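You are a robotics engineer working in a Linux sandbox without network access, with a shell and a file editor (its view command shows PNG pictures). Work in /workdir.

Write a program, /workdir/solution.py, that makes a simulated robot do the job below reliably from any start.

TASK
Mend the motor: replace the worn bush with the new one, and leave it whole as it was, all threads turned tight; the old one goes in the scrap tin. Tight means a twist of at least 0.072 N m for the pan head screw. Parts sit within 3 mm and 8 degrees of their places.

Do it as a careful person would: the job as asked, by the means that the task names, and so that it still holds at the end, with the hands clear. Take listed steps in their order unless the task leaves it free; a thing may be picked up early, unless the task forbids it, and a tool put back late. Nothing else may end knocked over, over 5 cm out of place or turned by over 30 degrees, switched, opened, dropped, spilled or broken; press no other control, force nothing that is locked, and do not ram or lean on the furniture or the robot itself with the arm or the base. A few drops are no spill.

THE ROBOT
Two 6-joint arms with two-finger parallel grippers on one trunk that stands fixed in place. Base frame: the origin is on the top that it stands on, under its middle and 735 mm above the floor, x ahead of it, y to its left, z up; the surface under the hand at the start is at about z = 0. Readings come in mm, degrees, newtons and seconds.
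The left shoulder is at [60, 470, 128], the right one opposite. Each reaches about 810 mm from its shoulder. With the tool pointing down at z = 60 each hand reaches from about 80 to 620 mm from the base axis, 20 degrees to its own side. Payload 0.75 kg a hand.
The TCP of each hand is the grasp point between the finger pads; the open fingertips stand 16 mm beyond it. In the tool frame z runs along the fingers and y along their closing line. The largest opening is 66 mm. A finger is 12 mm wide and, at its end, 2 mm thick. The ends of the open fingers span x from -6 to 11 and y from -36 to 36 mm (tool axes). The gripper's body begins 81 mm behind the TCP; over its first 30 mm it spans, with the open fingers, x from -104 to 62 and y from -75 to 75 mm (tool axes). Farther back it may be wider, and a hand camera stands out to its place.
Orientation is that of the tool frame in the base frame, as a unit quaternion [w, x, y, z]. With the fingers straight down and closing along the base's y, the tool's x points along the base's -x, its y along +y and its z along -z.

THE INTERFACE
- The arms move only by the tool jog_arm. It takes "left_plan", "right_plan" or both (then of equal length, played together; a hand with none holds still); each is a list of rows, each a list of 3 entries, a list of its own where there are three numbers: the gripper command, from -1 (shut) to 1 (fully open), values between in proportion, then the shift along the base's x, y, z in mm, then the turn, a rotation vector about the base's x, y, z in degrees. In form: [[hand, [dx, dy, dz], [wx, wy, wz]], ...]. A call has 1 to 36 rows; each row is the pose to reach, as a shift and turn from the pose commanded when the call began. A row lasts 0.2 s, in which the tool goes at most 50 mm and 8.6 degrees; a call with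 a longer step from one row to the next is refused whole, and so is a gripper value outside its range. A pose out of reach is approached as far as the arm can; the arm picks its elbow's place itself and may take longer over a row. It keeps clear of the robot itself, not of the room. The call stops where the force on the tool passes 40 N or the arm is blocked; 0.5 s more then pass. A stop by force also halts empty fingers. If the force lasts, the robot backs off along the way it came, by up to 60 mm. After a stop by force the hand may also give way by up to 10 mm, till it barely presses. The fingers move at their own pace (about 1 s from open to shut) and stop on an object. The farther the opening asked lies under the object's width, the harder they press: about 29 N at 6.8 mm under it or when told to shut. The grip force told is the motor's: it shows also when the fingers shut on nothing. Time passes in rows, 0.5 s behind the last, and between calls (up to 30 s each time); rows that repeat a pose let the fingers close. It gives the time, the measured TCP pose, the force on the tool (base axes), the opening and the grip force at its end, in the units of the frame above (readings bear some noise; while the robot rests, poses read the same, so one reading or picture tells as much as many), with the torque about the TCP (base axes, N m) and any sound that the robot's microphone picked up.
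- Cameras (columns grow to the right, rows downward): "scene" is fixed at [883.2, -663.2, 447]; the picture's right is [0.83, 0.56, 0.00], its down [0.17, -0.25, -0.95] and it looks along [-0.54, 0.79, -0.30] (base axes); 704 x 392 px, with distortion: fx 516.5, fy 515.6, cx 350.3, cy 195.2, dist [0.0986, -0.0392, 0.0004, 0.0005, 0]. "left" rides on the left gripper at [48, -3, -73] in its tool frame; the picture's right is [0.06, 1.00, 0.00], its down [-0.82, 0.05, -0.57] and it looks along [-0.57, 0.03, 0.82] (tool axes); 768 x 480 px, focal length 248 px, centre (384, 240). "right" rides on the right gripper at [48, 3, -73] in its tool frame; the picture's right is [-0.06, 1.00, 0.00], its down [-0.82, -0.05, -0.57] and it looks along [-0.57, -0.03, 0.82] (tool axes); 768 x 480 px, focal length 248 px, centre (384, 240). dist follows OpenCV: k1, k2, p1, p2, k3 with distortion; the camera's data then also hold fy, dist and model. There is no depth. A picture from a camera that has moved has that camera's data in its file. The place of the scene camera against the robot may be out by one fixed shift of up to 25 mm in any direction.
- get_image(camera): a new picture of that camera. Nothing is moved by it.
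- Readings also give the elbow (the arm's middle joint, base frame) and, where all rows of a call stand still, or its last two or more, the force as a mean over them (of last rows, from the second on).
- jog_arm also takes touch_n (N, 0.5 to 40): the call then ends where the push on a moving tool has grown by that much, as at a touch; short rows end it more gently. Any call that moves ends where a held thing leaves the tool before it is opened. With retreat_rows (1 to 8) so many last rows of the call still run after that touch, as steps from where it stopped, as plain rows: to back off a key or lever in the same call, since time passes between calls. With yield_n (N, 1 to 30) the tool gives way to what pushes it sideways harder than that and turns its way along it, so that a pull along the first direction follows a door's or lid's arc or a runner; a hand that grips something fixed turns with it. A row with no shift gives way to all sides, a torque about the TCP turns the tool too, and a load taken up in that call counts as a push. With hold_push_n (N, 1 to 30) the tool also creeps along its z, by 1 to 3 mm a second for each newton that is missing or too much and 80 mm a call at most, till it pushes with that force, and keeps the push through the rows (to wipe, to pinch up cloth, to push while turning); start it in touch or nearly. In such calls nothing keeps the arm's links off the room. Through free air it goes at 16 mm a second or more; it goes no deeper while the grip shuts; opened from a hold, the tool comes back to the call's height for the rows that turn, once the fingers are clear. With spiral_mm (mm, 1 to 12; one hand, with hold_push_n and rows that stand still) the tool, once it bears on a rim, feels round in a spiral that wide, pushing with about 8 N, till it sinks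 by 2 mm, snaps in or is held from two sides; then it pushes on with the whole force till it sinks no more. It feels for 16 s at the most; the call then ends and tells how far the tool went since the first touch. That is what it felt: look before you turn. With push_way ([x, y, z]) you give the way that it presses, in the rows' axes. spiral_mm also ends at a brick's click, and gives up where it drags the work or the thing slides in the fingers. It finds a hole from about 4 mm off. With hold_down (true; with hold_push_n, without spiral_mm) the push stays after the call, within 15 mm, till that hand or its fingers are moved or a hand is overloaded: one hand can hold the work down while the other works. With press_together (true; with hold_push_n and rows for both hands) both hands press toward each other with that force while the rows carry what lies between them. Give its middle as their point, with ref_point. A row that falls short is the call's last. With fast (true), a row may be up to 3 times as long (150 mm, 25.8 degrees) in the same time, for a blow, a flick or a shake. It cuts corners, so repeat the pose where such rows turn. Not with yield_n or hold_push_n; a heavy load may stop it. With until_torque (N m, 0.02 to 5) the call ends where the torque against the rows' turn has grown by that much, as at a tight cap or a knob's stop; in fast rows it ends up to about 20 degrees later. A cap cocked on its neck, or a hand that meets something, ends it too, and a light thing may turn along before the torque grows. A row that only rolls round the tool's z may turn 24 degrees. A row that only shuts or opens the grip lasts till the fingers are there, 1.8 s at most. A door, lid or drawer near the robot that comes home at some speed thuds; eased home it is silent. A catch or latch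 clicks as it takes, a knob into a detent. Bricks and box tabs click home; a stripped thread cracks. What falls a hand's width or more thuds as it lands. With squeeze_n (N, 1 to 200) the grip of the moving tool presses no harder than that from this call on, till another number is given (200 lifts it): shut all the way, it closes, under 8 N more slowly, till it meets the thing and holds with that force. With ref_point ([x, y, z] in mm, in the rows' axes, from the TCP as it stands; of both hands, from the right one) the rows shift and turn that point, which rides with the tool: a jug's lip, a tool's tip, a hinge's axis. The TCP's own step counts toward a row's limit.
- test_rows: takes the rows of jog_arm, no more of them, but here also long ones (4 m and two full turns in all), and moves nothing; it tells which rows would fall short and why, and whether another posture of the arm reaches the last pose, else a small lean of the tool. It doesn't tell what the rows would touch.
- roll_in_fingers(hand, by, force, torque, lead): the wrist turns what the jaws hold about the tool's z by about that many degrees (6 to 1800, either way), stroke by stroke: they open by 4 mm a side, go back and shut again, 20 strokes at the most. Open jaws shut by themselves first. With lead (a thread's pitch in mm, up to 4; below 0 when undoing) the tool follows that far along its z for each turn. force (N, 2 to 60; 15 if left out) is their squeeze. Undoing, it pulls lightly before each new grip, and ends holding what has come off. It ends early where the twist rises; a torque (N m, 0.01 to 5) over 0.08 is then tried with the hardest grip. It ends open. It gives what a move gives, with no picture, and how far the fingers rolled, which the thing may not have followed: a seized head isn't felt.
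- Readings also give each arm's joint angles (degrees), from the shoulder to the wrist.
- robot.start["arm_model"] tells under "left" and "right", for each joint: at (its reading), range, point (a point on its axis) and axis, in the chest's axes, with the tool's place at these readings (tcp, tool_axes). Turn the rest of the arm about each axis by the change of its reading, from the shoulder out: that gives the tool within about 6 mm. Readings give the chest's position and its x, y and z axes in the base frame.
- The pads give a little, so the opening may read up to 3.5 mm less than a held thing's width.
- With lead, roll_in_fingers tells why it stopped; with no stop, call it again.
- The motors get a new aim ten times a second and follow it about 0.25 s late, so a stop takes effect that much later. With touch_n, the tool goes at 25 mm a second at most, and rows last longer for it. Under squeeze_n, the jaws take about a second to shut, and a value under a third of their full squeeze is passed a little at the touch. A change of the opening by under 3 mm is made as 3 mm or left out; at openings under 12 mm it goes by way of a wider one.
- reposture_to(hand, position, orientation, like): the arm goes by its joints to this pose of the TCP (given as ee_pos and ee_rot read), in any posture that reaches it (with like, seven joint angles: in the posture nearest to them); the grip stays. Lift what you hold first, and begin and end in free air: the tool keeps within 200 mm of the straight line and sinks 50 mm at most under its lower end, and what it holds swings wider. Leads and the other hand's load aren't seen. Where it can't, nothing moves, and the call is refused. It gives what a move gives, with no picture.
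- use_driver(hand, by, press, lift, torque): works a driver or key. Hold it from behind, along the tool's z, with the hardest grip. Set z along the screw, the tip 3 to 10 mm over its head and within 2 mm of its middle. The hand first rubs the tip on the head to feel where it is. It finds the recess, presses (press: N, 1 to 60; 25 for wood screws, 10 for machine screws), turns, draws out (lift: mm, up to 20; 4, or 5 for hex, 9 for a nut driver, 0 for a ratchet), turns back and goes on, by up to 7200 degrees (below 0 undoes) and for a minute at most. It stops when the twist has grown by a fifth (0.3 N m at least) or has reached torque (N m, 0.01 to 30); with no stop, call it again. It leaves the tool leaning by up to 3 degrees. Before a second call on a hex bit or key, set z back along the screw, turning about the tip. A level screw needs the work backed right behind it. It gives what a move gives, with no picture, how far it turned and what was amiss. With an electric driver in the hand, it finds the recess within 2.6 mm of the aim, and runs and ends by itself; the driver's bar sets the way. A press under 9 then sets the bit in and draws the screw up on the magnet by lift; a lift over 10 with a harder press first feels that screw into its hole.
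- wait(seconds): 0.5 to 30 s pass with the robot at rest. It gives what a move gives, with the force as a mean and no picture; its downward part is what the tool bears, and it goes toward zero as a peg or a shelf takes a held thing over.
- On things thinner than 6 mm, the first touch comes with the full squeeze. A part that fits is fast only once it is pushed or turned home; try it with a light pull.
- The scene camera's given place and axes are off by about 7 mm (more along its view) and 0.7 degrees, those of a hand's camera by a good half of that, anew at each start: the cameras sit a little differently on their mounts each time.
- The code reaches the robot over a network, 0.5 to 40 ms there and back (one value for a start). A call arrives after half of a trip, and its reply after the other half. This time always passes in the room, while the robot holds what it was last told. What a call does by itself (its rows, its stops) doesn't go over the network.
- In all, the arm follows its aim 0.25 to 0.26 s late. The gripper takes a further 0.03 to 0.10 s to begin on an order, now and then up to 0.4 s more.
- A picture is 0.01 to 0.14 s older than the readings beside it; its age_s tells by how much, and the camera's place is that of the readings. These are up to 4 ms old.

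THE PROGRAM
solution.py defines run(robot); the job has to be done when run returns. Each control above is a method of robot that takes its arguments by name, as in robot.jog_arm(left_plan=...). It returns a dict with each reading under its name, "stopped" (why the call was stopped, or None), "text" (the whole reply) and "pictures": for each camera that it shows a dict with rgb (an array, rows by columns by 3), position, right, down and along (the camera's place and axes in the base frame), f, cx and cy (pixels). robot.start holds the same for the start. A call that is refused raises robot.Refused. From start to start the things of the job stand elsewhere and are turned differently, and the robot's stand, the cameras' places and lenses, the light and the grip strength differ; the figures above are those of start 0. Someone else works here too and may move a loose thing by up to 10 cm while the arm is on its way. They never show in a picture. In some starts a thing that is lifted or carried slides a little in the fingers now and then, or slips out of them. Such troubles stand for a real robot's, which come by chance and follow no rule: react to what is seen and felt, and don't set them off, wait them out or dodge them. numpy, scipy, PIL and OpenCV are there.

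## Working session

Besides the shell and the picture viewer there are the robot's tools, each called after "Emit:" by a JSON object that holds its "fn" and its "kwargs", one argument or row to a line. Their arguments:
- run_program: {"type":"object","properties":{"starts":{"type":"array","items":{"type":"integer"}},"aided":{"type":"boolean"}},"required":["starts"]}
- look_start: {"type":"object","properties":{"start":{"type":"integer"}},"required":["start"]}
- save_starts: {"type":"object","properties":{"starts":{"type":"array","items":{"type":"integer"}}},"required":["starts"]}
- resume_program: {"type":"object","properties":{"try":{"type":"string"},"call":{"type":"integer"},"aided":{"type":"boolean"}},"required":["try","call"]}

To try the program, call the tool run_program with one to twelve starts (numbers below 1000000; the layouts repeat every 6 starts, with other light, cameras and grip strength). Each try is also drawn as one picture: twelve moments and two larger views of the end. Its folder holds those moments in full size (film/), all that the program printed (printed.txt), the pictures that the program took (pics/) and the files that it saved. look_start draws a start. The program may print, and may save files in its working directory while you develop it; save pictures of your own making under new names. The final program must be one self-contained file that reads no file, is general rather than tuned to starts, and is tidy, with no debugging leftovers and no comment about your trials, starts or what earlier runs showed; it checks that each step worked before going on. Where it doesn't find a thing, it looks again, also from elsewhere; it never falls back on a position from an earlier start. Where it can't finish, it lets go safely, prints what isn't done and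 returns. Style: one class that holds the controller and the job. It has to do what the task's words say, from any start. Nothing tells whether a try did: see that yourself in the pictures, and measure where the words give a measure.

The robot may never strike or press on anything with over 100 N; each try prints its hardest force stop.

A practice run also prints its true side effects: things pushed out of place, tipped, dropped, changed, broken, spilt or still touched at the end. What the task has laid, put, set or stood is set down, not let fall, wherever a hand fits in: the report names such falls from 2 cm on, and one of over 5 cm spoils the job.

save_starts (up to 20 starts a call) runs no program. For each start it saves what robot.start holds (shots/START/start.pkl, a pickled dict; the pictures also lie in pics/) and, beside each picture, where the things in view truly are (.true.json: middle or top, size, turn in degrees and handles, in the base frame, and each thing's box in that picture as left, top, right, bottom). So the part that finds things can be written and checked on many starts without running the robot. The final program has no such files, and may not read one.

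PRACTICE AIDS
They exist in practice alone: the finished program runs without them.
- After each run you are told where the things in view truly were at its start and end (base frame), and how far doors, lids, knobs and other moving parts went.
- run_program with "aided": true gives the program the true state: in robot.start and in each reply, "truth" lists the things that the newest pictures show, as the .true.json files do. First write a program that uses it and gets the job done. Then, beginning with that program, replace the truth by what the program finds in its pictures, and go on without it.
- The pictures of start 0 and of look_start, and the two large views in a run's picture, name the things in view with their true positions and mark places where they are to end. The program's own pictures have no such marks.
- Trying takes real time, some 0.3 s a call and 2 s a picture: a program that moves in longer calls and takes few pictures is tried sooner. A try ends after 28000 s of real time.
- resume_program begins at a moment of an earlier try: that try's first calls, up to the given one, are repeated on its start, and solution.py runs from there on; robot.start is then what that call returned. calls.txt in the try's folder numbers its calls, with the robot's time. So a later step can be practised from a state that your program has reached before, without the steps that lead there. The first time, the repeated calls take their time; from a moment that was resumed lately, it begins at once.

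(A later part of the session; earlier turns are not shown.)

```bash
cd /workdir && cat mk.sh && cat L && wc -l dev/core.py dev/devtools.py dev/full.py
```

```text
#!/bin/bash
cd /workdir; cat dev/core.py dev/devtools.py dev/$1.py > solution.py; python3 -m py_compile solution.py
#!/bin/bash
cat $(ls -d /workdir/runs/* | tail -1)/log.txt | grep -v "] view" | cut -c1-${1:-330}
 1341 dev/core.py
   53 dev/devtools.py
   29 dev/full.py
 1423 total
```

```bash
cd /workdir && sed -n 1,420p dev/core.py
```

```text
from collections import namedtuple

import cv2
import numpy as np
from scipy.ndimage import map_coordinates
from scipy.optimize import least_squares
from scipy.spatial.transform import Rotation

HANDS = ("left", "right")
JOINTS = [0, 1, 3, 4, 5, 6]
UP = np.array([0.0, 0.0, 1.0])
DOWN = np.diag([-1.0, 1.0, -1.0])
FULL_GAP = 66.0
TIP = np.array([0.0, 0.0, 16.0])
PAD = np.array([3.0, 0.0, 16.0])
WRIST_TO_TCP = 199.7
MAX_REACH = 596.0
CAMERA_AT = {"left": np.array([47.6, -2.8, -72.6]), "right": np.array([47.8, 2.8, -72.5])}
CAMERA_TURN = {"left": (-28.05, -26.47, 83.61), "right": (-26.9, -28.52, 90.19)}
TIP_CORNERS_X = (8.5, -1.9)
TAP_SCATTER = np.array([0.03, 0.05, 0.1, 0.09, 0.14, 0.1])
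SOFTNESS = np.array([0.0, 0.016, 0.012, 0.04, 0.04, 0.0])

BOARD_Z = 12.0
LOW_Z = 75.0
SAFE_Z = 195.0
POST_Z = 111.6
CAP_Z = 115.0
SHAFT_Z = 162.0
CAP_HEIGHT = 41.0
CAP_CLEAR_Z = SHAFT_Z + CAP_HEIGHT + 10
BOSS_WIDTH = 31.5
CAP_LEAN = 17.0
CAP_ROLL = -156.0
RING_LEAN = 18.0
SCREW_ANGLES = (225, 45, 315, 135)
SCREW_CIRCLE = 36.0
SCREW_LENGTH = 14.0
THREAD_LENGTH = 5.0
PITCH = 0.8
STROKE_LOSS = 10.0
THREAD_TURN = THREAD_LENGTH / PITCH * 360
# A torque stop goes by what exceeds the wrist's friction: at FIRM the true twist has already passed TIGHT.
# The strokes that follow aim for TIGHT as told by the stop itself, which is close to what the fingers can hold.
FIRM = 0.05
TIGHT = 0.072
TIN_SIZE = (90.0, 110.0)
TIN_RIM_Z = 32.0
TIN_FLOOR_Z = 16.0

LOOKOUTS = ((410, -70), (400, -150), (350, -20), (480, -130), (420, -260), (330, -120))
SEARCH_SHIFTS = ((0, 0), (-50, 60), (-50, -60), (50, 0), (10, 120), (10, -120))
# Places of the fingertips for calibration: short of the cap, height over it, lean and roll.
CAP_VIEWS = {"right": ((10, 80, 14, 0), (10, 70, 12, 75), (25, 68, 8, 150), (0, 68, 17, 160), (10, 70, 20, 75),
                       (10, 70, 14, -60), (-10, 70, 30, 0), (110, 70, 25, 0), (25, 68, 8, -20)),
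             "left": ((20, 80, 14, 0), (20, 70, 12, 75), (50, 68, 8, 150), (20, 70, 14, -60), (10, 70, 33, 0), (140, 70, 25, 0))}

# seat: height of the foot in the motor; hold: height of the fingertips over the foot; lead: height of the first
# narrow bore over the foot; tint: logarithms of the wall's red/green, green/blue and brightness against the board's.
Ring = namedtuple("Ring", "name radius bore height seat hold lead soft tint", defaults=[None] * 5)
SLINGER = Ring("oil slinger", 10.0, 4.5, 8.0, 110.0, 3.4, 0.0, True, (0.65, -0.11, -0.87))
RETAINER = Ring("bush retainer", 14.4, 5.0, 30.0, 80.0, 13.0, 28.0, False, (0.02, 0.05, -0.26))
FELT = Ring("felt ring", 11.0, 4.5, 8.0, 100.0, 2.8, 0.0, True, (0.01, 0.2, -0.5))
WORN_BUSH = Ring("worn bush", 8.0, 4.6, 20.0, 80.0, 12.0, 0.0, False, (0.1, 0.11, -0.85))
NEW_BUSH = Ring("new bush", 8.0, 4.4, 20.0, 80.0, 12.0, 0.0, False, (0.2, 0.43, -0.55))
SCREW_HEAD = Ring("screw head", 4.4, 3.0, 3.5)
TINT_SPREAD = (0.24, 0.22, 0.55)

# Where the parts are laid out, from the motor's axis. Both arms reach the bushes' place.
HAND_OVER = (-95, 95)
LAYOUT = {SLINGER: (-55, -150), RETAINER: (-45, -215), FELT: (-55, -280), WORN_BUSH: HAND_OVER}
CAP_PLACE = (50, -230)

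# A thing in the fingers, in the tool's frame.
Held = namedtuple("Held", "ring foot axis")
Cap = namedtuple("Cap", "top axes")


def turn(vector):
    """Rotation matrix of a rotation vector in degrees."""
    return cv2.Rodrigues(np.radians(np.asarray(vector, float)))[0]


def turn_of(matrix):
    """Rotation vector in degrees of a rotation matrix."""
    return Rotation.from_matrix(matrix).as_rotvec(degrees=True)


def about_z(angle):
    return turn([0, 0, angle])


def unit(vector):
    vector = np.asarray(vector, float)
    return vector / np.linalg.norm(vector, axis=-1, keepdims=True)


def polar(radius, angle, z=0.0):
    angle = np.radians(angle)
    return np.stack(np.broadcast_arrays(radius * np.cos(angle), radius * np.sin(angle), z), -1).astype(float)


def bearing(vector):
    return float(np.degrees(np.arctan2(vector[1], vector[0])))


def wrap(angle, period=360.0):
    return (angle + period / 2) % period - period / 2


def sample(image, pixels):
    return map_coordinates(image, [pixels[..., 1], pixels[..., 0]], order=1, mode="nearest")


def project(view, points):
    local = (np.asarray(points, float) - view["at"]) @ view["axes"]
    return local[..., :2] / np.maximum(local[..., 2:], 1e-3) * view["f"] + view["centre"]


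def rays(view, pixels):
    flat = (np.asarray(pixels, float) - view["centre"]) / view["f"]
    return np.concatenate([flat, np.ones_like(flat[..., :1])], -1) @ view["axes"].T


def on_level(view, pixels, z):
    ray = rays(view, pixels)
    return view["at"] + ray * (z - view["at"][2]) / np.minimum(ray[..., 2:], -1e-6)


def colours(image, pixels):
    flat = pixels.reshape(-1, pixels.shape[-2], 2).astype(np.float32)
    return cv2.remap(image, flat, None, cv2.INTER_LINEAR, borderMode=cv2.BORDER_REPLICATE).reshape(*pixels.shape[:-1], 3)


def contrast(image, pixels, steps):
    first, second = colours(image, pixels + steps), colours(image, pixels - steps)
    return np.linalg.norm(first - second, axis=-1), (first + second).mean(-1) / 2 + 25


def ring_outline(view, ring, foot, axis=UP, swell=0.0):
    """Pixels along a ring's visible edges, and the normals there. Takes many places at once."""
    foot = np.asarray(foot, float)[..., None, :]
    sight = view["at"] - foot
    near = unit(sight - (sight @ axis)[..., None] * axis)
    angle = np.radians(np.r_[0:360:15, 0:360:22.5, -60:61:15, [-87, 87] * 3])[:, None]
    radius = np.repeat([ring.radius + swell, ring.bore, ring.radius + swell], [24, 16, 15])[:, None]
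    height = np.repeat([1, 0, 0.25, 0.5, 0.75], [40, 9, 2, 2, 2])[:, None] * ring.height
    outward = np.cos(angle) * near + np.sin(angle) * np.cross(axis, near)
    points = foot + radius * outward + height * axis
    along = np.cross(axis, outward)
    along[..., -6:, :] = axis
    pixels = project(view, points)
    return pixels, unit(project(view, points + 0.1 * along) - pixels + 1e-9)[..., ::-1] * [-1, 1]


VENTS = np.concatenate([
    polar(radius, sector + (np.arange(count) - (count - 1) / 2) * pitch)
    for sector in (0, 90, 180, 270)
    for radius, pitch, count in ((24.5, 22.0, 3), (34.0, 15.4, 4), (43.5, 13.0, 5))])


class Unfinished(Exception):
    """The job cannot go on."""


class Stopped(Unfinished):
    """A move through free air ended early."""


class MotorRepair:
    def __init__(self, robot):
        self.robot = robot
        self.chain, self.shoulder = {}, {}
        chest = np.array(robot.start["chest position"], float)
        for hand in HANDS:
            model = robot.start["arm_model"][hand]
            left, _, right = np.linalg.svd(np.array(model["tool_axes"]).T)
            self.chain[hand] = dict(
                zero=np.array(model["at"])[JOINTS], limits=np.array(model["range"])[JOINTS],
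                points=np.array(model["point"])[JOINTS] + chest, axes=unit(np.array(model["axis"])[JOINTS]),
                tcp=np.array(model["tcp"]) + chest, tool=left @ right)
            self.shoulder[hand] = self.chain[hand]["points"][1]
        self.joints, self.reading, self.snaps = {}, None, 0
        self.note(robot.start)
        self.aim = {hand: self.joints[hand] + self.band(hand, self.joints[hand]).mean(0) for hand in HANDS}
        self.band_shift = {hand: np.zeros((2, 6)) for hand in HANDS}
        self.grip = {hand: 1.0 for hand in HANDS}
        self.errors = {hand: np.zeros(12) for hand in HANDS}
        self.motor, self.parked_cap, self.places = None, None, {}

    def log(self, *a):
        pass

    # ---------------------------------------------------------------- kinematics

    def forward(self, hand, joints):
        """TCP position, tool axes and Jacobian (mm and degrees per degree) at these joint angles."""
        chain = self.chain[hand]
        axes, shift, points, lines = np.eye(3), np.zeros(3), [], []
        for point, axis, angle in zip(chain["points"], chain["axes"], joints - chain["zero"]):
            points.append(axes @ point + shift)
            lines.append(axes @ axis)
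            axes = axes @ turn(axis * angle)
            shift = points[-1] - axes @ point
        position = axes @ chain["tcp"] + shift
        lines = np.array(lines)
        jacobian = np.vstack([np.radians(np.cross(lines, position - np.array(points))).T, lines.T])
        return position, axes @ chain["tool"], jacobian

    def inverse(self, hand, position, axes, joints):
        limits = self.chain[hand]["limits"] + [[4, -4]] * 6
        limits[2, 0] = 19.0
        weight = np.array([1, 1, 1, 3, 3, 3.0])
        for _ in range(60):
            now, now_axes, jacobian = self.forward(hand, joints)
            miss = np.r_[position - now, turn_of(axes @ now_axes.T)] * weight
            if np.linalg.norm(miss) < 0.01:
                break
            jacobian = jacobian * weight[:, None]
            step = np.linalg.solve(jacobian.T @ jacobian + 0.003 * np.eye(6), jacobian.T @ miss)
            joints = np.clip(joints + step * min(1, 10 / np.abs(step).max()), limits[:, 0], limits[:, 1])
        return joints, np.linalg.norm(miss)

    def note(self, reply):
        """Keeps a reply, and the joint angles that fit its coarse angles and its finer pose best."""
        self.reading = reply
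        self.snaps += "snap" in reply.get("text", "").partition("heard:")[2]
        for hand in HANDS:
            coarse = np.array(reply[hand + "_joint angles"], float)[JOINTS]
            position, axes, jacobian = self.forward(hand, coarse)
            read_axes = Rotation.from_quat(np.roll(reply[hand + "_ee_rot"], -1)).as_matrix()
            miss = np.r_[reply[hand + "_ee_pos"] - position, turn_of(read_axes @ axes.T)]
            weight = np.array([10, 10, 10, 15, 15, 15.0])
            self.joints[hand] = coarse + np.linalg.lstsq(
                np.vstack([jacobian * weight[:, None], 25 * np.eye(6)]), np.r_[miss * weight, np.zeros(6)], rcond=None)[0]
        return reply

    def pose(self, hand, point=TIP):
        """Where a point of the tool truly is, and the tool's true axes."""
        position, axes, _ = self.forward(hand, self.joints[hand] + self.errors[hand][:6])
        return position + axes @ point, axes

    def gap(self, hand):
        return self.reading[hand + "_finger_gap"]

    def attitude(self, hand, place, lean=0.0, roll=0.0):
        """Tool axes that lean away from the shoulder; at roll 0 the camera is on the shoulder's side."""
        return about_z(bearing(place - self.shoulder[hand])) @ turn([0, -lean, 0]) @ DOWN @ about_z(roll)

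    def least_lean(self, hand, place, reach=MAX_REACH):
        """The least lean with which the fingertips reach this place."""
        way = place - self.shoulder[hand]
        leans = np.arange(0.0, 70.0, 0.25)
        tool = polar(WRIST_TO_TCP + TIP[2], leans)
        return leans[np.argmax(np.hypot(np.linalg.norm(way[:2]) - tool[:, 1], way[2] + tool[:, 0]) <= reach)]

    # ---------------------------------------------------------------- motion

    def band(self, hand, joints):
        """How far each joint's aim leads it when it creeps down (row 0) or up (row 1) against friction."""
        position, axes, _ = self.forward(hand, joints)
        load = np.linalg.norm((position - WRIST_TO_TCP * axes[:, 2] - self.shoulder[hand])[:2]) - 400
        return np.array([[-0.25, -1.52 - 0.0058 * load, -1.05, -0.2, -0.3, -0.3],
                         [0.28, -0.32 - 0.0015 * load, 0.05, 0.2, 0.15, 0.35]])

    def send(self, hand, aims, gaps=None, **options):
        """Plays a list of joint aims, and of finger openings if given, as rows of jog_arm. Tells whether all ran."""
        plan, last = [], self.aim[hand]
        for aim, gap in zip(aims, gaps or [None] * len(aims)):
            (before, before_axes, _), (after, after_axes, _) = self.forward(hand, last), self.forward(hand, aim)
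            only_rolls = np.array_equal(aim[:5], last[:5])
            swing = np.linalg.norm(turn_of(after_axes @ before_axes.T)) / (23.5 if only_rolls else 8.2)
            count = int(max(np.linalg.norm(after - before) / 45, swing)) + 1
            plan += [(way, gap) for way in np.linspace(last, aim, count + 1)[1:]]
            last = aim
        for first in range(0, len(plan), 36):
            start, start_axes, _ = self.forward(hand, self.aim[hand])
            rows = []
            for aim, gap in plan[first:first + 36]:
                position, axes, _ = self.forward(hand, aim)
                if gap is not None:
                    self.grip[hand] = float(np.clip(2 * gap / FULL_GAP - 1, -1, 1))
                rows.append([self.grip[hand], (position - start).tolist(), turn_of(axes @ start_axes.T).tolist()])
            reply = self.note(self.robot.jog_arm(**{hand + "_plan": rows}, **options))
            self.aim[hand] = aim
            if reply["stopped"]:
                self.log("STOP", reply["stopped"])
                self.hold_here(hand)
                return False
        return True

    def hold_here(self, hand):
        """Gives the arm an absolute aim that holds it where it stands, after the robot moved the aim by itself."""
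        self.band_shift[hand][:] = 0
        self.aim[hand] = self.joints[hand] + self.band(hand, self.joints[hand]).mean(0)
        self.fix_aim(hand)

    def fix_aim(self, hand):
        position, axes, _ = self.forward(hand, self.aim[hand])
        try:
            self.note(self.robot.reposture_to(hand=hand, position=position.tolist(),
                                              orientation=np.roll(Rotation.from_matrix(axes).as_quat(), 1).tolist()))
        except self.robot.Refused as refusal:
            self.log("REFUSED", refusal)
            self.aim[hand] = self.joints[hand].copy()

    def learn_band(self, hand, before, heading):
        """Updates the friction band from how the joints followed a move through free air."""
        joints = self.joints[hand]
        lead = self.aim[hand] - joints - self.band(hand, joints)
        shift = self.band_shift[hand]
        for j in range(6):
            if heading[j]:
                side = int(heading[j] > 0)
                if (joints[j] - before[j]) * heading[j] > 0.5:
                    shift[:, j] += 0.4 * np.clip(lead[side, j] - shift[side, j], -1, 1)

    def follow(self, hand, poses, point=TIP, free=True):
        """Carries a point of the tool through poses, with the aim leading each joint by its friction.
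        A free move is one that should touch nothing."""
        offsets = self.errors[hand][:6]
        before = joints = self.joints[hand]
        lead = self.aim[hand] - joints
        anchor, heading, aims = joints.copy(), np.zeros(6), []
        for index, (place, axes) in enumerate(poses, 1):
            joints, miss = self.inverse(hand, place - axes @ point, axes, joints + offsets)
            joints = joints - offsets
            if miss > (2 if index == len(poses) else 25):
                raise Unfinished(f"a place is out of the {hand} arm's reach")
            moving = np.abs(joints - anchor) > 0.08
            heading[moving] = np.sign(joints - anchor)[moving]
            anchor[moving] = joints[moving]
            band = self.band(hand, joints) + self.band_shift[hand]
            lead = np.where(heading > 0, band[1], np.where(heading < 0, band[0], lead))
            aims.append(joints + lead)
        done = self.send(hand, aims)
        if free and not done:
            raise Stopped(f"the {hand} arm was stopped on its way")
        if free:
            self.learn_band(hand, before, heading)

    def glide(self, hand, place, axes=None, point=TIP, step=25.0, free=True):
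        """Carries a point of the tool along a straight line."""
        origin, origin_axes = self.pose(hand, point)
        swing = np.zeros(3) if axes is None else turn_of(axes @ origin_axes.T)
        count = int(max(np.linalg.norm(place - origin) / step, np.linalg.norm(swing) / 6.0)) + 1
        shares = np.arange(1, count + 1) / count
        poses = [(origin + (place - origin) * share, turn(swing * share) @ origin_axes) for share in shares]
        self.follow(hand, poses, point, free)

    def lean_and_roll(self, hand):
        place, axes = self.pose(hand)
        lean = np.degrees(np.arcsin(axes[:, 2] @ unit((place - self.shoulder[hand]) * [1, 1, 0])))
        roll = bearing(self.attitude(hand, place, lean).T @ axes[:, 0])
        return lean, roll

    def travel(self, hand, place, lean=0.0, roll=None, step=30.0, free=True):
        """Carries the fingertips along a straight line, leaning more than asked only where the reach demands."""
        origin, origin_axes = self.pose(hand)
        first = np.array(self.lean_and_roll(hand))
        last = np.array([max(lean, self.least_lean(hand, place)), first[1] if roll is None else roll])
        rest = turn_of(origin_axes @ self.attitude(hand, origin, *first).T)
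        swing = np.linalg.norm(last - first) + abs(bearing(place - self.shoulder[hand]) - bearing(origin - self.shoulder[hand]))
        count = int(max(np.linalg.norm(place - origin) / step, swing / 6.5)) + 1
        poses = []
        for share in np.arange(1, count + 1) / count:
            way, (lean, roll) = origin + (place - origin) * share, first + (last - first) * share
            poses.append((way, turn(rest * (1 - share)) @ self.attitude(hand, way, max(lean, self.least_lean(hand, way)), roll)))
        self.follow(hand, poses, free=free)

    def rise(self, hand, z, step=12.0):
        """Lifts the fingertips straight up to a height."""
        place = self.pose(hand)[0]
        if place[2] < z - 4:
            self.travel(hand, np.r_[place[:2], z], self.lean_and_roll(hand)[0], step=step, free=False)

    def go_over(self, hand, place, lean, roll=0.0):
        """Takes the fingertips up, across and down to a place, high enough to clear what they pass."""
        origin = self.pose(hand)[0]
        way = np.linspace(origin, place, 20)
        height = SAFE_Z if hand == "right" or np.linalg.norm(way[:, :2] - self.motor[:2], axis=1).min() < 120 else LOW_Z
        if np.linalg.norm((place - origin)[:2]) > 20 or abs(self.lean_and_roll(hand)[1] - roll) > 20:
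            self.rise(hand, height, step=25.0)
            self.travel(hand, np.r_[place[:2], max(height, place[2])], lean, roll)
        self.travel(hand, place, lean, roll)

    def withdraw(self, hand):
        """Takes a hand up and out to its own side."""
        self.rise(hand, SAFE_Z)
        self.travel(hand, np.array([400.0, 330.0 * np.sign(self.shoulder[hand][1]), 230.0]), 0.0, 0.0)

    def settle(self, hand, place, axes, point=TIP, within=0.4, height=0.8, angle=2.0, tries=14):
        """Taps the sticking joints along till a point of the tool rests at a place."""
        scale = 1 / np.array([within, within, height, angle, angle, angle])
        for attempt in range(tries + 1):
            before = self.joints[hand]
            position, now_axes, jacobian = self.forward(hand, before + self.errors[hand][:6])
            arm = now_axes @ point
            miss = np.r_[place - position - arm, turn_of(axes @ now_axes.T)] * scale
            self.log("  settle", miss / scale)
            if max(np.linalg.norm(miss[:2]), abs(miss[2]), np.linalg.norm(miss[3:])) < 1 or attempt == tries:
                self.log("settled", attempt, miss / scale)
                return
            jacobian[:3] += np.radians(np.cross(jacobian[3:].T, arm)).T
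            step = self.cheapest_step(jacobian * scale[:, None], miss)
            heading = np.sign(step)
            nominal = self.band(hand, before)
            band = nominal + self.band_shift[hand]
            middle = before + band.mean(0)
            tap = middle + heading * 0.6 * (band[1] - band[0]) + 1.4 * step
            if not self.send(hand, [tap, middle + step]):
                return
            short = np.clip(step - (self.joints[hand] - before), -0.3, 0.3)
            for j in np.flatnonzero(heading):
                self.band_shift[hand][int(heading[j] > 0), j] += 0.6 * short[j]
            width = np.diff(self.band_shift[hand], axis=0)[0]
            kept = np.clip(width, *(np.diff(nominal, axis=0) * [[-0.4], [0.8]]))
            self.band_shift[hand] = self.band_shift[hand].mean(0) + kept * [[-0.5], [0.5]]

    @staticmethod
```

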